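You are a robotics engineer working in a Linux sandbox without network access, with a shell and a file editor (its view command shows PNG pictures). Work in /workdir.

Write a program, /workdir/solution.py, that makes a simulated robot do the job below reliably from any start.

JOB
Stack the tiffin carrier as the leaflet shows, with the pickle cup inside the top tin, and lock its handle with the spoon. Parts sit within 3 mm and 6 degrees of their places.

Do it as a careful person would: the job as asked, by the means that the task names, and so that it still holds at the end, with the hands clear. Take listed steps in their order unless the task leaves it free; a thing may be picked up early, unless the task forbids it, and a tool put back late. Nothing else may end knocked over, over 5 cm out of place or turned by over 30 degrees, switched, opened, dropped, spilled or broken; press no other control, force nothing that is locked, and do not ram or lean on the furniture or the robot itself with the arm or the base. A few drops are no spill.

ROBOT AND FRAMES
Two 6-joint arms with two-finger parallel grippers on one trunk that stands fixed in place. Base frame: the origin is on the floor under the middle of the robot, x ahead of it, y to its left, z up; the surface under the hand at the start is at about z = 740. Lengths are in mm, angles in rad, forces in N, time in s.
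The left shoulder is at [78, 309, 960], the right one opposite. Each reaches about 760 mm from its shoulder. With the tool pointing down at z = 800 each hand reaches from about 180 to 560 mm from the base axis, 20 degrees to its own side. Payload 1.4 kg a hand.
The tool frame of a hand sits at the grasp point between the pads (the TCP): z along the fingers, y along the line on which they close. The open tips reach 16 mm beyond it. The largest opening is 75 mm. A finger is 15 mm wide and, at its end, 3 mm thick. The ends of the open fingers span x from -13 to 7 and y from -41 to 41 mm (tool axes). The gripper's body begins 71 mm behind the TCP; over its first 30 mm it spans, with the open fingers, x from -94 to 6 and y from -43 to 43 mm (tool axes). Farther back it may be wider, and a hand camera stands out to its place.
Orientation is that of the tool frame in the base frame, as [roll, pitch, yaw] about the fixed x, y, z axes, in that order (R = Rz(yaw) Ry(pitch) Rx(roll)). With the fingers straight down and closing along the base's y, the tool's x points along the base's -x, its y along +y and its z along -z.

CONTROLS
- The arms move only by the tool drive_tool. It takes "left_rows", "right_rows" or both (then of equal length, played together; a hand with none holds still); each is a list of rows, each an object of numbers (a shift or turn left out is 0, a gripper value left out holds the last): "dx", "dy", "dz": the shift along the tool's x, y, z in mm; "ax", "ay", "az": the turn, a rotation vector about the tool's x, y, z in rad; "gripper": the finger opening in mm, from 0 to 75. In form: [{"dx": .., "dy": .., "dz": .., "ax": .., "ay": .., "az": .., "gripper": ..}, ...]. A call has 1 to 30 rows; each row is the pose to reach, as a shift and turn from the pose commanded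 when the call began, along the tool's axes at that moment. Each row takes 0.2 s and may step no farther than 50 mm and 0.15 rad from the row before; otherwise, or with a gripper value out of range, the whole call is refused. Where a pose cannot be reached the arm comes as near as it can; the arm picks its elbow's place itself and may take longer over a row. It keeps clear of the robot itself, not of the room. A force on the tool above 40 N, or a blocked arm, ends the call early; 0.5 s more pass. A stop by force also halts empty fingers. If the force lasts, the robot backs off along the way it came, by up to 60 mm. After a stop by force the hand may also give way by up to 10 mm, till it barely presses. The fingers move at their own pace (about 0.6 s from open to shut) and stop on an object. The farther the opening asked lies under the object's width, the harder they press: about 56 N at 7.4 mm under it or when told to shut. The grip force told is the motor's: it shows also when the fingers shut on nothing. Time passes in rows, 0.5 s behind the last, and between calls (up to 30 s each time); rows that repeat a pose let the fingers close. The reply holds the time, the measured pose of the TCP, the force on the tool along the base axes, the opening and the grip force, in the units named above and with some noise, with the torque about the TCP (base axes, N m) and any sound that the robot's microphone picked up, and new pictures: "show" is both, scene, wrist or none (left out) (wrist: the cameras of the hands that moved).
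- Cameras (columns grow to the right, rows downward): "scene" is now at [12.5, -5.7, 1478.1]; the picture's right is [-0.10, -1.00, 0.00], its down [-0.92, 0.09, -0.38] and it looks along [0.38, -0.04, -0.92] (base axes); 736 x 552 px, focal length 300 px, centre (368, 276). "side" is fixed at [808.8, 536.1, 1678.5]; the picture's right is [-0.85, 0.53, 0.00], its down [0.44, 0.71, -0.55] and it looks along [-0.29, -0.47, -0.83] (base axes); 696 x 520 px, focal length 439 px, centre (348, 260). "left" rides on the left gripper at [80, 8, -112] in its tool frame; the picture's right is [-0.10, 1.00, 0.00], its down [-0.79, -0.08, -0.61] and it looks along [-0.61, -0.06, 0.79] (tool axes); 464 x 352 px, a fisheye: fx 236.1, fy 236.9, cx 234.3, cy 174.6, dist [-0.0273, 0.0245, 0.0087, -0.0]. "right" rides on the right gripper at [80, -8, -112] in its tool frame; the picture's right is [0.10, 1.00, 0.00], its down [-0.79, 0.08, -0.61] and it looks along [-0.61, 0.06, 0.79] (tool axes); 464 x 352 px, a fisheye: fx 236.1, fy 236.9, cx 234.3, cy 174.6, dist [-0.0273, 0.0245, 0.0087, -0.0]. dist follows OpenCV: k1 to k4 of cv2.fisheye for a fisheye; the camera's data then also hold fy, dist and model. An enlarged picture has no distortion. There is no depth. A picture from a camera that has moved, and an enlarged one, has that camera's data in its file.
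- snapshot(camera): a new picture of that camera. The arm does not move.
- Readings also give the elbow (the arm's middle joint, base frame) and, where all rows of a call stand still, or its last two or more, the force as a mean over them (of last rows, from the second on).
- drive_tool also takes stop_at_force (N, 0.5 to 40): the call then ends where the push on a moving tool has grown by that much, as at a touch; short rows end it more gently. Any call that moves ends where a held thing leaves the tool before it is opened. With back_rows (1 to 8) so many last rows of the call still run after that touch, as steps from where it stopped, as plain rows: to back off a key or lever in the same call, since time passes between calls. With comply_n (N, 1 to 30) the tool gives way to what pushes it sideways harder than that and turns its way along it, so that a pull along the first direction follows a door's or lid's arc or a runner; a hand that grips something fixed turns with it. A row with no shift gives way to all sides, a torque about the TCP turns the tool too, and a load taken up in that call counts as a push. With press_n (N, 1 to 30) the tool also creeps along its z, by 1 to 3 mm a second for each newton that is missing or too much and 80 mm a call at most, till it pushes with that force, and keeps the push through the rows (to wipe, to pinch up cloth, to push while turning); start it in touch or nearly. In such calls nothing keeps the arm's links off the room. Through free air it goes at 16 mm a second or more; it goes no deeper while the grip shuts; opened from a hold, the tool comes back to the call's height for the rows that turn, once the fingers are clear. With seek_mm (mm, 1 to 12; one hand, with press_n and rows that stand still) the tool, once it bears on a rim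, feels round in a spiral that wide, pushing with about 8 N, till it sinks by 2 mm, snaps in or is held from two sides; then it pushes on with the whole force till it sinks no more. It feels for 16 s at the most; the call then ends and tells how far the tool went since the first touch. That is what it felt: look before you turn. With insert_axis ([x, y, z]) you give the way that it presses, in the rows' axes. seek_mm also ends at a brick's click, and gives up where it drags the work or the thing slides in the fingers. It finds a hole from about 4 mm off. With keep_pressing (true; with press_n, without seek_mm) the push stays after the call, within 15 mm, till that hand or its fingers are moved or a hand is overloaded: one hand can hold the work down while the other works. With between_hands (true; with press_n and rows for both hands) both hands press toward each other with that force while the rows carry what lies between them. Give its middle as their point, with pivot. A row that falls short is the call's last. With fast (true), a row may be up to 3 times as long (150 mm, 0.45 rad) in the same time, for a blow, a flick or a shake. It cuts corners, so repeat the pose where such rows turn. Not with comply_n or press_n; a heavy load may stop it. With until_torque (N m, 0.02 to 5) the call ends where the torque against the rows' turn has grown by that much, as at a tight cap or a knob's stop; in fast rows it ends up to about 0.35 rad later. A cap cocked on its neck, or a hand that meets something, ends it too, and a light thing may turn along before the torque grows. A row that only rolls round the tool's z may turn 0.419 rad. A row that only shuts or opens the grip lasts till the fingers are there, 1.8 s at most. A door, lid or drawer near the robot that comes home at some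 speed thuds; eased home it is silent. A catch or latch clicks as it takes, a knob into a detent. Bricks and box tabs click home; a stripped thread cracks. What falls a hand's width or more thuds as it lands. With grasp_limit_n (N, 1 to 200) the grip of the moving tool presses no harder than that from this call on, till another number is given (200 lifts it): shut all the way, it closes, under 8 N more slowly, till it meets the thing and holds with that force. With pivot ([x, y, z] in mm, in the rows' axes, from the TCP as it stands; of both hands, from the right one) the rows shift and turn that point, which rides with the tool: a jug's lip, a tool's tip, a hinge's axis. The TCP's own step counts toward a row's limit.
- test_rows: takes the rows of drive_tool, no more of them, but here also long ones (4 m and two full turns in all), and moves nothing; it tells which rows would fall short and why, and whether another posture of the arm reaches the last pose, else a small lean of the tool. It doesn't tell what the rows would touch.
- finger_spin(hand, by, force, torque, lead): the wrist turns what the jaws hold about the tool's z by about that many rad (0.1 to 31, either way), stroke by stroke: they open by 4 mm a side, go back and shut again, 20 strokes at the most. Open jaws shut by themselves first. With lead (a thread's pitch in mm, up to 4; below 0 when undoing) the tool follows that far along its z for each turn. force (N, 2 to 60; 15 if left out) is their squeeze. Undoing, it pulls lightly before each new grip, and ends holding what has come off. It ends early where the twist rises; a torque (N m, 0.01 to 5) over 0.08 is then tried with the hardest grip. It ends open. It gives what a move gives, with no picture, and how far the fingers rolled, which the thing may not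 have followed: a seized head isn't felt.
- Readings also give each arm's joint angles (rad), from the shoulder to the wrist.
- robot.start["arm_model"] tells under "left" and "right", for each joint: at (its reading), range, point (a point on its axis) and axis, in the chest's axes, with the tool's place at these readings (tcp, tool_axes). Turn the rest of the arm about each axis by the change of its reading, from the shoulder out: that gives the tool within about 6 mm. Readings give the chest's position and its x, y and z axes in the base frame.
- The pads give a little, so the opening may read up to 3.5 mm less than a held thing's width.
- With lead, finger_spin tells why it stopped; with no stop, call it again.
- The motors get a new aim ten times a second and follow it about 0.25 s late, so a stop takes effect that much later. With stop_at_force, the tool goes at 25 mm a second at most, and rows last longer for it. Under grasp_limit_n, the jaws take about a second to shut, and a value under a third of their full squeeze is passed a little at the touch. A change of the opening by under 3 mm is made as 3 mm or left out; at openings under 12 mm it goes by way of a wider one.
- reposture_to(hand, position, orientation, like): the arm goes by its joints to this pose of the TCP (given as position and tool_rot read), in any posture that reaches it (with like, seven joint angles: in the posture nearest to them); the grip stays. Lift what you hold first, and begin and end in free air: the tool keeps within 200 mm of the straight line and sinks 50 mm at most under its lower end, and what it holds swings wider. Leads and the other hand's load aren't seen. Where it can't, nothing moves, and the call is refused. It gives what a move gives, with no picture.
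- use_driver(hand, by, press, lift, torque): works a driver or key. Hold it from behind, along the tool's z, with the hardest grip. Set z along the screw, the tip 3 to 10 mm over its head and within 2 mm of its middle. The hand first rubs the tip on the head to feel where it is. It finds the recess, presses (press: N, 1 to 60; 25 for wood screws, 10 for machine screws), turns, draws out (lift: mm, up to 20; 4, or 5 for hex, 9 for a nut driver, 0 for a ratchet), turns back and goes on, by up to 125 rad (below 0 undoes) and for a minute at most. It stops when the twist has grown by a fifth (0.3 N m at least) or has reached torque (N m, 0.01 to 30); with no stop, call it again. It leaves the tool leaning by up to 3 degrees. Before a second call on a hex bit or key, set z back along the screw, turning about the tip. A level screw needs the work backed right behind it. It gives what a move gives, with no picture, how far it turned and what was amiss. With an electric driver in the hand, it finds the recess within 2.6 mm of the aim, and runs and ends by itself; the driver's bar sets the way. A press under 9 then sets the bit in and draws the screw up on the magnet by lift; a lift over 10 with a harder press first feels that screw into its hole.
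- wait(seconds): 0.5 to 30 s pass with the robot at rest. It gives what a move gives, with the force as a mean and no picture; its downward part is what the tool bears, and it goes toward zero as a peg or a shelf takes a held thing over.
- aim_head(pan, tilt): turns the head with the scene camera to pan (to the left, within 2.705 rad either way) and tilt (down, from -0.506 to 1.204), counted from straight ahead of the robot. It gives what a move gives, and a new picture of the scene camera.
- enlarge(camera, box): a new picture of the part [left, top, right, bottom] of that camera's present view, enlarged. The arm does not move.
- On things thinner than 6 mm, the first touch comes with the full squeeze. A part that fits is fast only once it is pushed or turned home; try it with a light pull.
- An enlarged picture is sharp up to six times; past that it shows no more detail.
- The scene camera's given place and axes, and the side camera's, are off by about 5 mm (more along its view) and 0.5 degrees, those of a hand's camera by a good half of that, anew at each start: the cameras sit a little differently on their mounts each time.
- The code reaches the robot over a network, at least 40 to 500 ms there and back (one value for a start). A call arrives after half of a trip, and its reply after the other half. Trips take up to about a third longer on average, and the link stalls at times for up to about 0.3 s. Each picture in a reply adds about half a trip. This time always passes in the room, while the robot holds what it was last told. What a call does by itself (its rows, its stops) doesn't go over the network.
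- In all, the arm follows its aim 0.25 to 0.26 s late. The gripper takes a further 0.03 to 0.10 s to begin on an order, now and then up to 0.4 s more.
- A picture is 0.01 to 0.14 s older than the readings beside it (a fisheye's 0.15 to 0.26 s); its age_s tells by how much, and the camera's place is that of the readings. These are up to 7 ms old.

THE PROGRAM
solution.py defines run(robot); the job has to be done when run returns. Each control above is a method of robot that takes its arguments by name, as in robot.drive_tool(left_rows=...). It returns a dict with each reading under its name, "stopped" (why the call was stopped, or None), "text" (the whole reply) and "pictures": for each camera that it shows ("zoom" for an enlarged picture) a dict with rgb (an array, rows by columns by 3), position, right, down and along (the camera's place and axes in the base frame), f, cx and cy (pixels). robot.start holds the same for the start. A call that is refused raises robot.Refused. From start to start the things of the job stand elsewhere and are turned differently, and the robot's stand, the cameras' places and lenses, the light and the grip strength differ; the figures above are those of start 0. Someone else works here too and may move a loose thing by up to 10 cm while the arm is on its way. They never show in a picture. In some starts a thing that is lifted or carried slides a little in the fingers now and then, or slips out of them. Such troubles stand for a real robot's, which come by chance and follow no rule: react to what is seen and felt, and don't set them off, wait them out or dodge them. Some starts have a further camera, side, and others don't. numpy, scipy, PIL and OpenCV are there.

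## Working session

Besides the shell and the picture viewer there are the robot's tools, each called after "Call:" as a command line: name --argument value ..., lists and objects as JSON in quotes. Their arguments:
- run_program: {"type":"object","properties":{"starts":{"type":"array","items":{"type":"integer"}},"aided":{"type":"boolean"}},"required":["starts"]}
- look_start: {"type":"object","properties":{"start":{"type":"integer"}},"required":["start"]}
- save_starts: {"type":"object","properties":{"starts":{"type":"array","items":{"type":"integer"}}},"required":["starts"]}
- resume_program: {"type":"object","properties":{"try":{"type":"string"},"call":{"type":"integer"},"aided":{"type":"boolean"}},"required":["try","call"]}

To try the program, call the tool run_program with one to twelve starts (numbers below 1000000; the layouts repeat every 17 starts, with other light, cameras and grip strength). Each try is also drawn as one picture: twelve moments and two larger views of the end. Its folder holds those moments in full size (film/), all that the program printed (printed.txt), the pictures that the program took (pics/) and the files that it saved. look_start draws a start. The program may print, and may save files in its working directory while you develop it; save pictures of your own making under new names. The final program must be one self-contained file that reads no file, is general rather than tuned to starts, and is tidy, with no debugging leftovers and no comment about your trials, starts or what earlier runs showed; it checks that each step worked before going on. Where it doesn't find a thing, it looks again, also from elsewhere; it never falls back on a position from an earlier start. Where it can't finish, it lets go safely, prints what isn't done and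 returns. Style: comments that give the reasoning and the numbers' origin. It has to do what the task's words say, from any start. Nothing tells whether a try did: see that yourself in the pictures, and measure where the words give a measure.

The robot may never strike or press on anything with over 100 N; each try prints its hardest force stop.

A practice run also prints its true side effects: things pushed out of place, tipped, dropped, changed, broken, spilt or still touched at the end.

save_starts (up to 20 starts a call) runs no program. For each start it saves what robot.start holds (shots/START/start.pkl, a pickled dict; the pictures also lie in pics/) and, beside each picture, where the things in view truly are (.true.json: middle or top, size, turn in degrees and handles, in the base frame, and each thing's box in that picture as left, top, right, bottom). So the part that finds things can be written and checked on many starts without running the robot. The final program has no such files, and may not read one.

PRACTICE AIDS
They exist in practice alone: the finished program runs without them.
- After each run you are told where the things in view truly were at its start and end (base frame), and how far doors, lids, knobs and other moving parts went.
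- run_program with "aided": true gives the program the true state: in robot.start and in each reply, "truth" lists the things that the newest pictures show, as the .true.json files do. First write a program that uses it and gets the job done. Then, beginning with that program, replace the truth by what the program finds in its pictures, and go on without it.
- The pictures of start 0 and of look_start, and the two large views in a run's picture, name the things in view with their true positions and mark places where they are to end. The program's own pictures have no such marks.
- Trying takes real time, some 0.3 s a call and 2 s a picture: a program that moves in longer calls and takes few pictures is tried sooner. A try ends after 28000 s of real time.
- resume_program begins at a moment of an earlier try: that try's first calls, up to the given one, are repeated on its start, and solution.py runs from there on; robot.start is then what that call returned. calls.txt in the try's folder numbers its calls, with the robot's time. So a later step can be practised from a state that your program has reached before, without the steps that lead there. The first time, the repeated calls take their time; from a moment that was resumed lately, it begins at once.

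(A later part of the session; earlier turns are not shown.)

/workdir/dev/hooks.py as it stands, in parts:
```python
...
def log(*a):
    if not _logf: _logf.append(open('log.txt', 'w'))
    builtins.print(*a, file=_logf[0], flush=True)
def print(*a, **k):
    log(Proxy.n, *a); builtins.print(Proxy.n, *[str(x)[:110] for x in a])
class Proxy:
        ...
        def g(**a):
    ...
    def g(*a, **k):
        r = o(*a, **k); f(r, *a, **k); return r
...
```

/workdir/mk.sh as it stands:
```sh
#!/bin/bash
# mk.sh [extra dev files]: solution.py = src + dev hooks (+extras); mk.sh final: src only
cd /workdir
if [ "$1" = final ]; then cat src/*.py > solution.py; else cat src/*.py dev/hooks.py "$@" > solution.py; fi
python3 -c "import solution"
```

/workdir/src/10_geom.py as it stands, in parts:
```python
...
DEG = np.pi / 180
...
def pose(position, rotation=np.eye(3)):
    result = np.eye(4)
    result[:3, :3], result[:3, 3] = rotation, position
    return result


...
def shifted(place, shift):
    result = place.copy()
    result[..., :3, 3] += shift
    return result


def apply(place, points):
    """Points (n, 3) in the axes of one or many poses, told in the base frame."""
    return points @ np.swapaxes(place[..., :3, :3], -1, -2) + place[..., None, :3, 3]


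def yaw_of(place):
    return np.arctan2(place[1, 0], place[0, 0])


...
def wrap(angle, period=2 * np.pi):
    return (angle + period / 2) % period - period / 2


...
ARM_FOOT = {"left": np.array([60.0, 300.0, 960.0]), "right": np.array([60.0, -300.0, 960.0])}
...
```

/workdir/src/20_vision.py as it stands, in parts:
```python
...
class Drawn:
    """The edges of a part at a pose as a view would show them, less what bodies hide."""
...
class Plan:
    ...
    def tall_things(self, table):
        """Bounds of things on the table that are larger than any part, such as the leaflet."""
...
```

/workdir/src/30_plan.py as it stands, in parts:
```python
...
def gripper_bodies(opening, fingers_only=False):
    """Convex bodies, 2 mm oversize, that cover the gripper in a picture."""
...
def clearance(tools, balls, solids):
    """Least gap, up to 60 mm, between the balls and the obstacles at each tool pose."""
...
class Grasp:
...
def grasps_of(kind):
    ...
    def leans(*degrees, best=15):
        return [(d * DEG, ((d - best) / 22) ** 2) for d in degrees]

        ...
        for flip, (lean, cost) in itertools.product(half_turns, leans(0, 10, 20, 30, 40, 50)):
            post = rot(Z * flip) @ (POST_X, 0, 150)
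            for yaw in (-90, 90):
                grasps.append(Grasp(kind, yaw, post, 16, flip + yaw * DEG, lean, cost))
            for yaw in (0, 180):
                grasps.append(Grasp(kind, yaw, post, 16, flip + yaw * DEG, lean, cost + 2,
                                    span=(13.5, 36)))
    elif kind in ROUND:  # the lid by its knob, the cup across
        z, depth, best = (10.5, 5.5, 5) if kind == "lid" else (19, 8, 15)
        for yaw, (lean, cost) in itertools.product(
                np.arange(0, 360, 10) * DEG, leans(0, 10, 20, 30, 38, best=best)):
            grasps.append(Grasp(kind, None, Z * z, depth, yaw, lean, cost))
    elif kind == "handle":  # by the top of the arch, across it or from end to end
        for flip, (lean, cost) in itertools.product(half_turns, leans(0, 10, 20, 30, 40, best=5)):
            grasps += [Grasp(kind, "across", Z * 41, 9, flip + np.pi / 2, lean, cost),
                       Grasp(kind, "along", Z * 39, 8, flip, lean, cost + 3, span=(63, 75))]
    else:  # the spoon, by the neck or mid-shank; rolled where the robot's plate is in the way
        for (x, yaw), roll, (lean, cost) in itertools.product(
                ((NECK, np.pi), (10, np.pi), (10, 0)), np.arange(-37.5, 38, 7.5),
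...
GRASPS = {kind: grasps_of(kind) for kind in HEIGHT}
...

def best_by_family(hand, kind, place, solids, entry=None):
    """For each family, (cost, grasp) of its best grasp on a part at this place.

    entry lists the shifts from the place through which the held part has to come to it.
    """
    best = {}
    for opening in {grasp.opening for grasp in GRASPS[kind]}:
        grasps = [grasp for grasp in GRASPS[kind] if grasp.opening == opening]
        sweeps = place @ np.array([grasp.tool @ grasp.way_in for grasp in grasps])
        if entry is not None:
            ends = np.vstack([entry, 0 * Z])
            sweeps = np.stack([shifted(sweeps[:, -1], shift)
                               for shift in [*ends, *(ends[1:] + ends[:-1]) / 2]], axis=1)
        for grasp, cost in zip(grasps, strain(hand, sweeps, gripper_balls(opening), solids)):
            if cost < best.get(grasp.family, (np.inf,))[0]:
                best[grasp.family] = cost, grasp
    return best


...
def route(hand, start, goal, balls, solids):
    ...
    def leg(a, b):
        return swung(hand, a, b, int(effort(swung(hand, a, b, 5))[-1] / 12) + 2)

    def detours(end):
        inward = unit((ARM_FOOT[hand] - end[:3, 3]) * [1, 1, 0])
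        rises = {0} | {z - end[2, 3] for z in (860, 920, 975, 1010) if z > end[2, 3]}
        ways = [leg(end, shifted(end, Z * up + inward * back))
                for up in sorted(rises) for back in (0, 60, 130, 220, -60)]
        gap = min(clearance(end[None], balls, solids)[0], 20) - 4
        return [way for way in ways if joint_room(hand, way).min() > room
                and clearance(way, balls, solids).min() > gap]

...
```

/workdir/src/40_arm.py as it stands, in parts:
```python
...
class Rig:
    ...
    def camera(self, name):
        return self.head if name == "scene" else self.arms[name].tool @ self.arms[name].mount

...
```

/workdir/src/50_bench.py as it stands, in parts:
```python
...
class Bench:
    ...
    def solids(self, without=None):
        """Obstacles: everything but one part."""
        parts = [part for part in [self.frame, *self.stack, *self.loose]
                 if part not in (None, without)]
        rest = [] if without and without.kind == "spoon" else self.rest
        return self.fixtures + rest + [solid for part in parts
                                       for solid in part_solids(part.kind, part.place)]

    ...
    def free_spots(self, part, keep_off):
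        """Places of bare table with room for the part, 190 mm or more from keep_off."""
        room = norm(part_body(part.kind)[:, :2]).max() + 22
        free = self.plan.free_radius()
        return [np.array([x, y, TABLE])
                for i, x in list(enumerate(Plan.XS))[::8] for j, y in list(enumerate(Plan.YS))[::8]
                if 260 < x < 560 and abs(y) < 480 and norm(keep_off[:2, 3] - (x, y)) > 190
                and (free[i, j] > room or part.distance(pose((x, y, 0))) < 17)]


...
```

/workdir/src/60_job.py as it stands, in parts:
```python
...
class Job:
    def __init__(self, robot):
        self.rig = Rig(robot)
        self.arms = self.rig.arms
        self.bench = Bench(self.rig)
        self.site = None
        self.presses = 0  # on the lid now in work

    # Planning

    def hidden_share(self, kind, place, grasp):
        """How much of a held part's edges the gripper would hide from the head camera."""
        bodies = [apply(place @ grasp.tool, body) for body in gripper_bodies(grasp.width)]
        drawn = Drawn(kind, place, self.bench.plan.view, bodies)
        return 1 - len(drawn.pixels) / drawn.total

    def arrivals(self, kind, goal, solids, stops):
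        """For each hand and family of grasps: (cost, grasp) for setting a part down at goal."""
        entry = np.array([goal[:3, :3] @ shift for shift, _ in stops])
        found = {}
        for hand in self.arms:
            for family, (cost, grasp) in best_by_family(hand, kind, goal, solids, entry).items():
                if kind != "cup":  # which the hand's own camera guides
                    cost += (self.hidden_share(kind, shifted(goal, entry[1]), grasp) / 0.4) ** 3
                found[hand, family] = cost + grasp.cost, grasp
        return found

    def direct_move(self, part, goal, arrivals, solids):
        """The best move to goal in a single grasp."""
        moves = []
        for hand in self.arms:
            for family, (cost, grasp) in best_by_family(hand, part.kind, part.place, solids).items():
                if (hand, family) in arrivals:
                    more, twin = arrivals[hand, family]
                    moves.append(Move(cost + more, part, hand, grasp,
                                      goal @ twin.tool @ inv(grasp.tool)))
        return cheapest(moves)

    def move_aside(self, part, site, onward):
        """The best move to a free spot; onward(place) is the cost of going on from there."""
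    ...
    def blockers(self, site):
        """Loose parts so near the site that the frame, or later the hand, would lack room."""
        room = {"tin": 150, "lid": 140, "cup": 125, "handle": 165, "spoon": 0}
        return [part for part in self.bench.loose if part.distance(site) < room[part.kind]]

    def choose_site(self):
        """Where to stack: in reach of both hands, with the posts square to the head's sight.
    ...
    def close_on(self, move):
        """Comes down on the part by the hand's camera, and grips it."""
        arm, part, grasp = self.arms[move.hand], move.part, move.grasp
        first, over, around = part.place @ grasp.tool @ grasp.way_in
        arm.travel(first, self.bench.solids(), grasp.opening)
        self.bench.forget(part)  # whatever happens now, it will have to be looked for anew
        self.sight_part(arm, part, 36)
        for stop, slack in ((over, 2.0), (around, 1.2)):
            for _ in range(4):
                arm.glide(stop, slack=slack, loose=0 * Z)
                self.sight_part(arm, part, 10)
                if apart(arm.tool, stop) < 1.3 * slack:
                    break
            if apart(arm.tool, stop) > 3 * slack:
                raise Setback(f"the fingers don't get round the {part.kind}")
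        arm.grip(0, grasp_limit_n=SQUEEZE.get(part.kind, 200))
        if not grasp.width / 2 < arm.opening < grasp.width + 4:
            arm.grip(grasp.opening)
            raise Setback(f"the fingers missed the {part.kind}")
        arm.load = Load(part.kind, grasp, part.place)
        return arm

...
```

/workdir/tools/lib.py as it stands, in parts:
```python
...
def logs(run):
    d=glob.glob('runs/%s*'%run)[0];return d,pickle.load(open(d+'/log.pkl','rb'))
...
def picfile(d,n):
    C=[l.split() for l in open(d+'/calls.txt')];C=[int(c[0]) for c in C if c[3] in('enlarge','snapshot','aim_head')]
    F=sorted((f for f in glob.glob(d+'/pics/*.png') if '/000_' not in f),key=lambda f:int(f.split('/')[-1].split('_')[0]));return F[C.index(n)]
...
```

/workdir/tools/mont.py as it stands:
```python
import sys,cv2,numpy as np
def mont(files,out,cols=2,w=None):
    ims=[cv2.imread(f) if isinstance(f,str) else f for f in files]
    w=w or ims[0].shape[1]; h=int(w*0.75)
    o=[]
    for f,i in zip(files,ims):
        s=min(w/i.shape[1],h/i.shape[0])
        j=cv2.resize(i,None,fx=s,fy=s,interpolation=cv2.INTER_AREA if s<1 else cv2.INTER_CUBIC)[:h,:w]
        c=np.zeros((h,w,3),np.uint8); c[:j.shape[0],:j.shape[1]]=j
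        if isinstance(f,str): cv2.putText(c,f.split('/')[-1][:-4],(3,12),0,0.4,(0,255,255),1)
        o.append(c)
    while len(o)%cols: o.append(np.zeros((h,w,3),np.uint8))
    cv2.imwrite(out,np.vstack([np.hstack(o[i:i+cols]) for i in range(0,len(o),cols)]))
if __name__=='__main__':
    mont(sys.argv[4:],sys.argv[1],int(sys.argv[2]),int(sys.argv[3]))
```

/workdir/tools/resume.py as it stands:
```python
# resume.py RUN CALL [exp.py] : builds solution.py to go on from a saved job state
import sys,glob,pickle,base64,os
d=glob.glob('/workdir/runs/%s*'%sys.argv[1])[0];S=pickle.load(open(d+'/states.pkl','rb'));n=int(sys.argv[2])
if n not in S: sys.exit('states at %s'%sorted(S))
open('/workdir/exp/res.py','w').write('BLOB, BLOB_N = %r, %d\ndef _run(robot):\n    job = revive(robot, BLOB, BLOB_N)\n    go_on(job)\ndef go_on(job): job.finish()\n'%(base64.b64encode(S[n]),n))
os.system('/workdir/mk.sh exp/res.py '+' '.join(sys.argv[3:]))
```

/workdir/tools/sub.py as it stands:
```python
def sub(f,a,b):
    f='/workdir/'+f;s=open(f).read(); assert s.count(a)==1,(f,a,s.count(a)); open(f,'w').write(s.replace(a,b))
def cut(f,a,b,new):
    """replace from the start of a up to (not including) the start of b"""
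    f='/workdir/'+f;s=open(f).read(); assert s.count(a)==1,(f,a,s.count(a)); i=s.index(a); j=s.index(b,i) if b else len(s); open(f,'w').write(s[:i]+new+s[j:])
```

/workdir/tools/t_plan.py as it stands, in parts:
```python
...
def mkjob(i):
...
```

```bash
cd /workdir && python3 - <<'E'
import sys; sys.argv=['x']
__name__='m'
exec(open('/workdir/tools/t_plan.py').read())
j=mkjob(6);b=j.bench
print(b.frame.place[:3,3],yaw_of(b.frame.place)/DEG,b.table,[(s.place[:3,3],s.half) for s in b.fixtures[7:]], b.plan.tall_things(b.table))
print([(p.kind,*p.place[:2,3].astype(int).tolist()) for p in b.loose])
j.site=j.choose_site();print([p.kind for p in j.blockers(j.site)])
for p in j.blockers(j.site): print(len(b.free_spots(p,j.site)), j.move_aside(p,j.site,lambda p:0).cost)
for h in j.arms: print(h,{k:round(v[0],1) for k,v in best_by_family(h,'frame',b.frame.place,b.solids(b.frame)).items()})
# lid visibility by yaw and lean
j=mkjob(12);b=j.bench;b.frame.place=j.choose_site();G=b.frame.place@pose(Z*(81+23))
for lean in (0,10,20,30):
    print(lean,[ (round(wrap(yaw_of(G@g.tool)+np.pi)/DEG),round(100*(1-j.hidden_share('lid',G,g)))) for g in GRASPS['lid'] if abs(g.family[1]/DEG-lean)<1][0:19:2])
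E
```

```text
[423. -32. 740.] -102.0 (np.float64(189.0), np.float64(870.0), np.float64(-709.0), np.float64(662.0)) [] [(np.float64(480.0), np.float64(651.0), np.float64(-502.0), np.float64(-352.0)), (np.float64(480.0), np.float64(843.0), np.float64(-58.0), np.float64(635.0)), (np.float64(573.0), np.float64(843.0), np.float64(-682.0), np.float64(-433.0))]
[('tin', 474, 192), ('lid', 333, 181), ('tin', 544, -266), ('lid', 401, -226), ('tin', 432, 379), ('lid', 348, -405), ('cup', 570, -124), ('handle', 295, -47), ('spoon', 196, 1)]
['handle']
2 0.3564596169926066
left {(90, 0.5235987755982988): np.float64(0.4), (90, 0.6981317007977318): np.float64(0.0), (90, 0.8726646259971648): np.float64(0.0), (-90, 0.3490658503988659): np.float64(0.2), (-90, 0.5235987755982988): np.float64(0.0), (-90, 0.6981317007977318): np.float64(0.0), (-90, 0.8726646259971648): np.float64(0.0), (0, 0.6981317007977318): np.float64(0.9), (0, 0.8726646259971648): np.float64(0.2), (180, 0.5235987755982988): np.float64(2.9), (180, 0.6981317007977318): np.float64(1.9)}
right {(90, 0.17453292519943295): np.float64(1.2), (90, 0.3490658503988659): np.float64(0.1), (90, 0.5235987755982988): np.float64(0.0), (90, 0.6981317007977318): np.float64(0.0), (90, 0.8726646259971648): np.float64(0.0), (-90, 0.5235987755982988): np.float64(1.1), (-90, 0.6981317007977318): np.float64(0.2), (-90, 0.8726646259971648): np.float64(0.0), (180, 0.17453292519943295): np.float64(1.4), (180, 0.3490658503988659): np.float64(0.2), (180, 0.5235987755982988): np.float64(0.0), (180, 0.6981317007977318): np.float64(0.0), (180, 0.8726646259971648): np.float64(0.0), (0, 0.3490658503988659): np.float64(2.7), (0, 0.5235987755982988): np.float64(0.1), (0, 0.6981317007977318): np.float64(0.0), (0, 0.8726646259971648): np.float64(0.0)}
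0 [(-94, 57), (-74, 58), (-54, 44), (-34, 35), (-14, 37), (6, 37), (26, 35), (46, 44), (66, 58), (86, 57)]
10 [(-94, 50), (-74, 56), (-54, 45), (-34, 34), (-14, 38), (6, 38), (26, 34), (46, 45), (66, 56), (86, 50)]
20 [(-94, 38), (-74, 50), (-54, 43), (-34, 40), (-14, 38), (6, 38), (26, 40), (46, 43), (66, 50), (86, 38)]
30 [(-94, 36), (-74, 41), (-54, 43), (-34, 35), (-14, 33), (6, 33), (26, 35), (46, 43), (66, 41), (86, 36)]
```

```bash
cd /workdir && python3 - <<'E'
exec(open('/workdir/tools/sub.py').read())
P='src/30_plan.py';J='src/60_job.py';B='src/50_bench.py'
sub(P,'def best_by_family(hand, kind, place, solids, entry=None):','def best_by_family(hand, kind, place, solids, entry=None, further_cost=lambda grasp: 0):')
sub(P,'''            if cost < best.get(grasp.family, (np.inf,))[0]:
                best[grasp.family] = cost, grasp''','''            lowest = best.get(grasp.family, (np.inf,))[0]
            if cost < lowest and (cost := cost + further_cost(grasp)) < lowest:
                best[grasp.family] = cost, grasp''')
cut(J,'    def hidden_share(','    def direct_move','''    def arrivals(self, kind, goal, solids, stops):
        """For each hand and family of grasps: (cost, grasp) for setting a part down at goal."""
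        entry = np.array([goal[:3, :3] @ shift for shift, _ in stops])
        watched = shifted(goal, entry[1])
        # The share of its edges that the gripper may well hide from the head camera.
        bearable = {"lid": 0.55, "cup": 1.0}.get(kind, 0.4)

        def further_cost(grasp):
            bodies = [apply(watched @ grasp.tool, body) for body in gripper_bodies(grasp.width)]
            drawn = Drawn(kind, watched, self.bench.plan.view, bodies)
            return grasp.cost + ((1 - len(drawn.pixels) / drawn.total) / bearable) ** 4

        return {(hand, family): found for hand in self.arms for family, found
                in best_by_family(hand, kind, goal, solids, entry, further_cost).items()}

''')
cut(P,'        ways = [leg(end, shifted(end, Z * up','        gap = min(clearance(end','''        sidesteps = [inward * back for back in (0, 60, 130, 220, -60)]
        sidesteps += [Y * 130 * np.sign(ARM_FOOT[hand][1])]
        ways = [leg(end, shifted(end, Z * up + step)) for up in sorted(rises) for step in sidesteps]
''')
sub(B,'260 < x < 560 and abs(y) < 480','250 < x < 620 and abs(y) < 640')
E
./mk.sh && (python3 tools/t_plan.py 1 3 6 > /tmp/p1 2>&1 & python3 tools/t_plan.py 7 12 13 > /tmp/p2 2>&1; wait; cat /tmp/p1 /tmp/p2)
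```

```text
1 [350.   0.] handle>(378,-418):R20/1 frame:L30/1 tin:L40/3 lid:R10/3!1 tin:L40/3 lid:L20/3 tin:R30/4 cup:L20/3 lid:R20/4 handle:R20/3 6s
3 [370.  40.] handle>(306,-394):R10/0 frame:L30/1 tin:L20/2 lid:L10/3 tin:L20/2 lid:L20/4 tin:R40/3 cup:L20/3 lid:R30/4 handle:R30/6 5s
6 [350.   0.] handle>(330,-586):R10/0 frame:R20/0 tin:L20/2 lid:L10/3!1 tin:L20/3 lid:R20/3 tin:R20/2 cup:R30/3 lid:R20/4 handle:R20/3 6s
7 [420.  10.] handle>(378,-394):R30/2 frame:L30/1 tin:L50/7 lid:L20/4!1 tin:L50/7 lid:R30/5 tin:R30/3 cup:L20/3 lid:R30/5 handle:R30/4 8s
12 [350.   0.] frame:L20/0 tin:L40/3 lid:R10/3!1 tin:L40/3 lid:R20/3 tin:L40/2 cup:L20/3 lid:L20/4 handle:L30/6 5s
13 [360.  70.] frame:R30/1 tin:L20/2 lid:L0/3!1 tin:L20/2 lid:R30/5 tin:R30/2 cup:L20/3 lid:R30/5 handle:L20/4 5s
```

```bash
cd /workdir && python3 - <<'E'
exec(open('/workdir/tools/sub.py').read())
sub('src/30_plan.py',"sidesteps += [Y * 130 * np.sign(ARM_FOOT[hand][1])]","sidesteps += [X * 80 + Y * 140 * np.sign(ARM_FOOT[hand][1])]  # round the back of a post")
E
./mk.sh && (python3 tools/t_plan.py 1 10 6 > /tmp/p1 2>&1 & python3 tools/t_plan.py 7 12 13 > /tmp/p2 2>&1; wait; cat /tmp/p1 /tmp/p2)
```

```text
1 [350.   0.] handle>(378,-418):R20/1 frame:L30/1 tin:L40/3 lid:R10/3 tin:L40/3 lid:L20/3 tin:R30/4 cup:L20/3 lid:R20/4 handle:R20/3 6s
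10 [350.   0.] handle>(450,350):L0/0 frame:L20/0 tin:L20/3 lid:R10/3 tin:L20/3 lid:R20/3 tin:R20/9 cup:L20/3 lid:L20/4 handle:L20/3 7s
6 [350.   0.] handle>(330,-586):R10/0 frame:R20/0 tin:L20/2 lid:L10/3 tin:L20/3 lid:R20/3 tin:R20/2 cup:R30/3 lid:R20/4 handle:R20/3 6s
7 [420.  10.] handle>(378,-394):R30/2 frame:L30/1 tin:L50/7 lid:L20/4 tin:L50/7 lid:R30/5 tin:R30/3 cup:L20/3 lid:R30/5 handle:R30/4 8s
12 [350.   0.] frame:L20/0 tin:L40/3 lid:R10/3 tin:L40/3 lid:R20/3 tin:L40/2 cup:L20/3 lid:L20/4 handle:L30/6 6s
13 [360.  70.] frame:R30/1 tin:L20/2 lid:L0/3!1 tin:L20/2 lid:R30/5 tin:R30/2 cup:L20/3 lid:R30/5 handle:L20/4 6s
```

```bash
cd /workdir && python3 - <<'E'
exec(open('/workdir/tools/sub.py').read())
P='src/30_plan.py';J='src/60_job.py'
sub(P,'z, depth, best = (10.5, 5.5, 5) if kind == "lid" else (19, 8, 15)','z, depth = (10.5, 5.5) if kind == "lid" else (19, 8)')
sub(P,'leans(0, 10, 20, 30, 38, best=best)','leans(10, 20, 30, 38)')
sub(J,'''        self.presses = 0  # on the lid now in work
''','''        self.presses = 0  # on the lid now in work
        self.tried = []  # the grasps used on this layer; a retry rather takes another
''')
sub(J,'''                    more, twin = arrivals[hand, family]
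''','''                    more, twin = arrivals[hand, family]
                    more += 1.5 * self.tried.count((part.kind, hand, family))
''')
sub(J,'''        first, over, around = part.place''','''        self.tried.append((part.kind, move.hand, grasp.family))
        first, over, around = part.place''')
sub(J,"            self.presses = 0\n            return True","            self.presses, self.tried = 0, []\n            return True")
E
./mk.sh
```

```text
(no output)
```

Call:
run_program --starts '[12,0,3,10]' --aided true

```text
start 12: the program ran to its end; ended at 598 s after 351 calls; force stops 0; side effects: none; picture: runs/021_start12/film.png
truly, at the start (base frame, mm): tiffin frame middle [429.0, 139.0, 829.0], turned -138.0 degrees; tiffin tin middle [440.0, 395.0, 764.0], turned -100.0 degrees; tin lid middle [276.0, 513.0, 750.0], turned -131.0 degrees; tiffin tin middle [621.0, 35.0, 764.0], turned -163.0 degrees; tin lid middle [283.0, -151.0, 750.0], turned -150.0 degrees; tiffin tin middle [457.0, 602.0, 764.0], turned -140.0 degrees; tin lid middle [529.0, -197.0, 750.0], turned -171.0 degrees; pickle cup middle [263.0, 370.0, 752.0], turned -13.0 degrees; carrying handle middle [281.0, 167.0, 763.0], turned -87.0 degrees; locking spoon middle [202.0, 190.0, 761.0], turned -98.0 degrees; spoon rest middle [203.0, 195.0, 752.0], turned -98.0 degrees
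truly, at the end (base frame, mm): tiffin frame middle [352.0, 0.0, 829.0], turned -103.0 degrees; tiffin tin middle [353.0, 0.0, 769.0], turned 76.0 degrees; tin lid middle [353.0, -1.0, 785.0], turned 97.0 degrees; tiffin tin middle [353.0, 0.0, 862.0], turned 76.0 degrees; tin lid middle [210.0, -150.0, 750.0], turned -149.0 degrees; tiffin tin middle [353.0, 0.0, 815.0], turned 76.0 degrees; tin lid middle [353.0, 0.0, 832.0], turned -105.0 degrees; pickle cup middle [354.0, 0.0, 854.0], turned 166.0 degrees; carrying handle middle [281.0, 167.0, 763.0], turned -87.0 degrees; locking spoon middle [202.0, 190.0, 761.0], turned -98.0 degrees; spoon rest middle [203.0, 195.0, 752.0], turned -98.0 degrees
105 Trying again: the lid isn't where it was
321 Trying again: no cup is in view and in reach
327 Trying again: no cup is in view and in reach
333 Trying again: no cup is in view and in reach
339 Trying again: no cup is in view and in reach
345 Trying again: no cup is in view and in reach
351 Not done: no cup is in view and in reach
fra@26 tin@60 ok lid@102 lid@111 ok tin@153 ok lid@195 ok tin@238 ok cup@275 cpu 38

start 0: the program ran to its end; ended at 841 s after 440 calls; force stops 0; side effects: none; picture: runs/021_start0/film.png
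truly, at the start (base frame, mm): tiffin frame middle [605.0, 5.0, 829.0], turned -32.0 degrees; tiffin tin middle [590.0, 187.0, 764.0], turned -99.0 degrees; tin lid middle [439.0, 205.0, 750.0], turned -80.0 degrees; tiffin tin middle [725.0, -180.0, 764.0], turned -38.0 degrees; tin lid middle [436.0, -238.0, 750.0], turned -95.0 degrees; tiffin tin middle [599.0, 427.0, 764.0], turned 172.0 degrees; tin lid middle [520.0, -423.0, 750.0], turned 80.0 degrees; pickle cup middle [429.0, 440.0, 752.0], turned -163.0 degrees; carrying handle middle [434.0, -26.0, 763.0], turned -111.0 degrees; locking spoon middle [313.0, 73.0, 761.0], turned -101.0 degrees; spoon rest middle [315.0, 78.0, 752.0], turned -101.0 degrees
truly, at the end (base frame, mm): tiffin frame middle [387.0, -3.0, 829.0], turned -80.0 degrees; tiffin tin middle [590.0, 187.0, 764.0], turned -99.0 degrees; tin lid middle [439.0, 205.0, 750.0], turned -80.0 degrees; tiffin tin middle [725.0, -180.0, 764.0], turned -38.0 degrees; tin lid middle [436.0, -238.0, 750.0], turned -95.0 degrees; tiffin tin middle [625.0, -85.0, 764.0], turned -179.0 degrees; tin lid middle [520.0, -423.0, 750.0], turned 80.0 degrees; pickle cup middle [429.0, 440.0, 752.0], turned -163.0 degrees; carrying handle middle [366.0, 345.0, 763.0], turned 0.0 degrees; locking spoon middle [310.0, 76.0, 761.0], turned -103.0 degrees; spoon rest middle [311.0, 80.0, 752.0], turned -103.0 degrees; leaflet middle [820.0, 307.0, 873.0], turned -85.0 degrees
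93 Trying again: the frame isn't seen in the hand
172 Trying again: the tin doesn't line up with its place
180 Trying again: the frame isn't where it was
281 Trying again: the tin doesn't line up with its place
351 Trying again: the tin isn't seen in the hand
440 Not done: the tin doesn't line up with its place
han@25 fra@53 fra@98 tin@128 fra@178 fra@185 tin@214 fra@287 tin@320 tin@357 tin@386 cpu 135

start 3: the program ran to its end; ended at 822 s after 467 calls; force stops 0; side effects: none; picture: runs/021_start3/film.png
truly, at the start (base frame, mm): tiffin frame middle [517.0, 80.0, 829.0], turned 7.0 degrees; tiffin tin middle [523.0, 293.0, 764.0], turned -115.0 degrees; tin lid middle [345.0, 227.0, 750.0], turned 165.0 degrees; tiffin tin middle [655.0, -92.0, 764.0], turned 170.0 degrees; tin lid middle [423.0, -92.0, 750.0], turned 45.0 degrees; tiffin tin middle [466.0, 494.0, 764.0], turned 69.0 degrees; tin lid middle [422.0, -283.0, 750.0], turned 75.0 degrees; pickle cup middle [293.0, 452.0, 752.0], turned -162.0 degrees; carrying handle middle [335.0, 70.0, 763.0], turned -90.0 degrees; locking spoon middle [244.0, 38.0, 761.0], turned -95.0 degrees; spoon rest middle [245.0, 43.0, 752.0], turned -95.0 degrees
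truly, at the end (base frame, mm): tiffin frame middle [384.0, 44.0, 829.0], turned 85.0 degrees; tiffin tin middle [385.0, 44.0, 815.0], turned 85.0 degrees; tin lid middle [385.0, 42.0, 785.0], turned -119.0 degrees; tiffin tin middle [385.0, 43.0, 862.0], turned -95.0 degrees; tin lid middle [461.0, -62.0, 750.0], turned 51.0 degrees; tiffin tin middle [385.0, 43.0, 769.0], turned -95.0 degrees; tin lid middle [385.0, 44.0, 832.0], turned -151.0 degrees; pickle cup middle [386.0, 43.0, 854.0], turned 162.0 degrees; carrying handle middle [303.0, -390.0, 763.0], turned -90.0 degrees; locking spoon middle [244.0, 38.0, 761.0], turned -95.0 degrees
54 Trying again: the frame isn't where it was
258 Trying again: the left arm was stopped: stopped in row 7 (left hand): the held thing left the tool; the commanded pose is no
283 Trying again: the right arm was stopped: stopped in row 6 (right hand): the held thing left the tool; the commanded pose is 
432 Trying again: no cup is in view and in reach
439 Trying again: no cup is in view and in reach
446 Trying again: no cup is in view and in reach
453 Trying again: no cup is in view and in reach
460 Trying again: no cup is in view and in reach
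467 Not done: no cup is in view and in reach
han@24 fra@52 fra@64 tin@108 ok lid@153 ok tin@192 ok lid@242 lid@264 lid@289 ok tin@331 ok cup@376 cpu 48

start 10: the program ran to its end; ended at 625 s after 390 calls; force stops 0; side effects: none; picture: runs/021_start10/film.png
truly, at the start (base frame, mm): tiffin frame middle [404.0, 7.0, 829.0], turned -95.0 degrees; tiffin tin middle [520.0, 186.0, 764.0], turned -118.0 degrees; tin lid middle [312.0, 173.0, 750.0], turned -92.0 degrees; tiffin tin middle [586.0, -75.0, 764.0], turned 104.0 degrees; tin lid middle [340.0, -147.0, 750.0], turned -79.0 degrees; tiffin tin middle [366.0, 466.0, 764.0], turned -42.0 degrees; tin lid middle [364.0, -316.0, 750.0], turned 48.0 degrees; pickle cup middle [316.0, 278.0, 752.0], turned -176.0 degrees; carrying handle middle [285.0, 20.0, 763.0], turned -90.0 degrees; locking spoon middle [194.0, -52.0, 761.0], turned -75.0 degrees; spoon rest middle [193.0, -47.0, 752.0], turned -75.0 degrees
truly, at the end (base frame, mm): tiffin frame middle [347.0, -4.0, 829.0], turned -95.0 degrees; tiffin tin middle [348.0, -4.0, 815.0], turned 86.0 degrees; tin lid middle [312.0, 173.0, 750.0], turned -92.0 degrees; tiffin tin middle [348.0, -4.0, 862.0], turned -95.0 degrees; tin lid middle [347.0, -4.0, 785.0], turned -64.0 degrees; tiffin tin middle [347.0, -4.0, 769.0], turned -95.0 degrees; tin lid middle [348.0, -3.0, 832.0], turned -158.0 degrees; pickle cup middle [349.0, -4.0, 854.0], turned 42.0 degrees; carrying handle middle [439.0, 318.0, 763.0], turned 1.0 degrees; locking spoon middle [194.0, -52.0, 761.0], turned -75.0 degrees
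272 Trying again: the tin doesn't line up with its place
360 Trying again: no cup is in view and in reach
366 Trying again: no cup is in view and in reach
372 Trying again: no cup is in view and in reach
378 Trying again: no cup is in view and in reach
384 Trying again: no cup is in view and in reach
390 Not done: no cup is in view and in reach
han@21 fra@50 tin@79 ok lid@115 ok tin@149 ok lid@190 ok tin@228 tin@278 ok cup@315 cpu 42
```

```bash
cd /workdir && cat > tools/lg.sh <<'E'
#!/bin/bash
# lg.sh RUN n0 n1 : compact log lines
python3 - "$@" <<'P'
import sys,re,glob
f=glob.glob('/workdir/runs/%s*'%sys.argv[1]);f=min(f,key=len)+'/log.txt';a,b=int(sys.argv[2]),int(sys.argv[3]);n=0
for l in open(f):
    m=re.match(r'\s*(?:TAKE|grip|SEATED\?|!!|force)?\s*(\d+) ',l)
    if m: n=int(m.group(1))
    if a<=n<=b: print(re.sub(r'\.(?=[ \]])','',re.sub(r' +',' ',l.rstrip())).replace('[ ','[').replace(' ]',']').replace('-0 ','0 ').replace('-0]','0]')[:190])
P
E
chmod +x tools/lg.sh; tools/lg.sh 021_start12 275 321; echo; tools/lg.sh 021_start3 242 289 | grep -v "examine"
```

```text
TAKE 275 t=499 cup left [267.2 372.7 740] -> [356.5 2.4 841.9] lean 20 cost 2.8 None
 277 sight_part cup 0.99/0.99 [265.8 374.7 738.9] t1.6 y0 d[-1.4 2 -1.1] r[1 -1.2 0] F[0 1 0] T 263 370 740 y-13 t0
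 279 sight_part cup 1.00/1.00 [266.7 374.3 740.4] t0.0 y0 d[-0.5 1.6 0.4] r[0 0 0] F[0 -2 2] T 263 370 740 y-13 t0
 283 sight_part cup 1.00/1.00 [267.7 371.8 740.3] t0.0 y0 d[0.5 -0.9 0.3] r[0 0 0] F[-2 0 1] T 263 370 740 y-13 t0
 285 sight_part cup 0.98/0.98 [267 374.2 739.1] t0.8 y0 d[-0.2 1.5 -0.9] r[0.8 0.3 0] F[-1 2 2] T 263 370 740 y-13 t0
 287 sight_part cup 0.99/0.99 [266.7 373.6 739.9] t0.1 y0 d[-0.5 0.9 -0.1] r[-0.1 0.1 0] F[-2 0 0] T 263 370 740 y-13 t0
 grip 288 0 -> 44.6 shift [3.6 -3.3 1.8] skew [-1.7 0.8 0] sag [1.4 -2.2 -1.7 -1 2.1 -3.7] F [-2.7 -0.3 1]
 290 sight_load cup 1.00/0.65 [269.2 371.6 771.9] t0.7 y0 d[0.2 -0.4 0.5] r[-0.3 -0.3 0] F[2 0 -2] T 265 370 772 y-13 t0
 in hand off [0.3 -0.1 -0.6] [0.2 0.4 -0.1]
 293 sight_load cup 1.00/0.65 [357.2 4.3 930.4] t0.3 y175 d[0 0.8 0.5] r[0.3 0.1 0] F[-3 3 -2] T 360 7 930 y163 t2
 in hand off [0.9 -0.1 -1.4] [0.3 0.7 -0.1]
 294 sight_part tin 0.82/0.63 [348.6 -4.3 838.5] t1.4 y-102 d[-7.5 -7 1.7] r[-1.1 1 2.8] F[-3 3 -2] T 353 0 838 y76 t0
 296 sight_load cup 1.00/0.65 [357.1 2.3 892.2] t0.3 y175 d[0 -0.1 -0.1] r[0 0 0] F[2 0 1] T 354 1 892 y166 t0
 in hand off [0.8 -0.1 -1.3] [0.3 0.7 -0.1]
 297 sight_part tin 0.77/0.58 [355.8 2.2 837.3] t0.1 y-104 d[-0.3 -0.4 0.4] r[0 -0.1 0.2] F[2 0 1] T 353 0 838 y76 t0
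 301 sight_load cup 0.77/0.50 [356.2 2 862.1] t0.1 y175 d[0 -0.5 -0.4] r[-0.1 0 0] F[5 -3 1] T 353 0 862 y166 t0
 in hand off [0.5 -0.1 -0.8] [0.3 0.5 -0.1]
 302 sight_part tin 0.74/0.60 [356.4 2.6 837.2] t0.3 y-104 d[0.3 -0.1 0.3] r[-0.3 -0.1 0.2] F[5 -3 1] T 353 0 838 y76 t0
 305 sight_load cup 0.90/0.58 [356.3 2.3 847.3] t0.1 y175 d[0 -0.3 -0.2] r[-0.1 0 0] F[0 0 0] T 352 0 848 y166 t0
 in hand off [0.3 -0.2 -0.5] [0.3 0.4 -0.1]
 306 sight_part tin 0.75/0.53 [356.9 3.1 836.9] t0.1 y-104 d[0.8 0.4 0.1] r[-0.1 0 0.2] F[0 0 0] T 353 0 838 y76 t0
 309 sight_load cup 0.81/0.52 [356.6 1.7 846.5] t0.1 y175 d[0 -0.3 -0.2] r[-0.1 -0.1 0] F[0 0 0] T 354 0 848 y166 t0
 in hand off [0 -0.2 -0.3] [0.2 0.3 -0.1]
 310 sight_part tin 0.75/0.52 [355.9 2.4 836.7] t0.0 y-104 d[-0.3 -0.3 -0.2] r[0 0 0] F[0 0 0] T 353 0 838 y76 t0
 grip 312 58 -> 57.7 shift [5.8 4.4 -1.8] skew [1.5 -0.7 -3.3] sag [-1.1 -4.8 0.6 -3 0.9 0.2] F [0.8 1.1 1.6]
 316 examine frame 0.74/0.54 [356.9 2 739.9] t0.0 y-104 d[0 -0.1 0] r[0 0 0.1] F[1 -1 -1] T 352 0 740 y-103 t0
 317 examine cup 0.17/0.17 [399.9 -10.4 841.8] t0.2 y-104 d[43.3 -12.7 0] r[0.1 0.2 0] F[1 -1 -1] T 354 0 842 y166 t0
 319 examine cup 0.08/0.08 [410.4 869.8 740] t0.0 y0 d[5.4 6.8 0] r[0 0 0] F[1 -1 -1] T 354 0 842 y166 t0
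 320 examine cup 0.27/0.27 [721.6 -301.7 740] t0.0 y0 d[4.6 -6.7 0] r[0 0 0] F[1 -1 -1] T 354 0 842 y166 t0
 321 examine cup 0.21/0.21 [654.9 220.9 740] t0.0 y0 d[6.9 2.9 0] r[0 0 0] F[1 -1 -1] T 354 0 842 y166 t0
321 Trying again: no cup is in view and in reach

TAKE 242 t=436 lid left [425.5 -93.8 740] -> [386.1 41.8 820.9] lean 20 cost 3.6 None
 244 sight_part lid 0.99/0.87 [419.5 -109 747.7] t4.4 y0 d[-6 -15.2 7.7] r[-4.4 -0.2 0] F[0 0 1] T 423 -92 740 y45 t0
 247 sight_part lid 1.00/0.83 [424.6 -94.7 741.7] t0.1 y0 d[-0.9 -1 1.7] r[-0.1 0 0] F[0 -1 1] T 423 -92 740 y45 t0
 252 sight_part lid 0.96/0.70 [425.5 -94 739.9] t0.1 y0 d[0 -0.2 -0.1] r[0 0 0] F[0 0 0] T 423 -92 740 y45 t0
 grip 253 0 -> 18.5 shift [7.1 10.5 -7.8] skew [4.5 0.2 0] sag [-1.5 -0.3 2.1 -4.7 2.6 1.6] F [-2.9 2.5 -1.2]
 !! 254 stopped in row 7 (left hand): the held thing left the tool; the commanded pose is now the measured one ['stopped in row 7 (left hand): the held thing left the tool; the commanded pos
 grip 255 36 -> 36.0 shift [7.1 10.5 -7.8] skew [4.5 0.2 0] sag [-1.5 -0.3 2.1 -4.7 2.6 1.6] F [-0.9 0 -0.8]
258 Trying again: the left arm was stopped: stopped in row 7 (left hand): the held thing left the tool; the commanded pose is now the measured one
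TAKE 264 t=478 lid right [422.8 -91.9 740.1] -> [386.2 41.8 820.9] lean 30 cost 3.9 None
 266 sight_part lid 0.96/0.90 [423.2 -87 742.2] t2.0 y0 d[0.4 4.8 2.2] r[-1.7 -1.1 0] F[0 -2 1] T 420 -90 740 y47 t0
 270 sight_part lid 0.97/0.82 [424.4 -93.5 740.8] t0.0 y0 d[1.6 -1.6 0.7] r[0 0 0] F[0 1 0] T 420 -90 740 y47 t0
 273 sight_part lid 0.97/0.81 [422 -91.7 739.7] t0.1 y0 d[-0.8 0.2 -0.3] r[0 0.1 0] F[1 0 -1] T 420 -90 740 y47 t0
 276 sight_part lid 0.95/0.72 [422.8 -91.4 740.3] t0.1 y0 d[0 0.4 0.3] r[0 -0.1 0] F[1 1 1] T 420 -90 740 y47 t0
 grip 277 0 -> 18.5 shift [0.3 -6.1 -2.7] skew [1.6 1.2 0] sag [-3.8 -7.6 -1.6 1.7 0 0.5] F [-0.3 -0.4 0.4]
 279 sight_load lid 0.94/0.69 [422.2 -92.5 767.6] t0.1 y0 d[0 -0.1 -0.4] r[0 -0.1 0] F[0 0 -3] T 419 -90 768 y47 t0
 in hand off [0.2 -0.1 0.3] [0.1 -0.1 0]
 !! 280 stopped in row 6 (right hand): the held thing left the tool; the commanded pose is now the measured one ['stopped in row 6 (right hand): the held thing left the tool; the commanded p
 grip 281 36 -> 36.0 shift [0 -0.2 -0.1] skew [0 0 0] sag [-1.9 -3.8 -0.8 0.9 0 0.2] F [1.2 0.9 0]
283 Trying again: the right arm was stopped: stopped in row 6 (right hand): the held thing left the tool; the commanded pose is now the measured one
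TAKE 289 t=521 lid right [424.8 -285.5 740] -> [386.2 41.8 820.9] lean 20 cost 4.6 None
```

```bash
cd /workdir && python3 - <<'E'
exec(open('/workdir/tools/lib.py').read())
ims=[]
for run,n in (('021_start12',317),('021_start10',356),('021_start3',427)):
    d,L=logs(run);n=[e['n'] for e in L if e.get('kind')=='cup' and e['who']=='examine' and e['n']>100][0];ims.append(cv2.imread(picfile(d,n)))
d,L=logs('021_start12');ims+=[cv2.imread(picfile(d,n)) for n in (294,309,310)]
mont(ims,'view/a.png',3,450)
E
```

```text
(no output)
```

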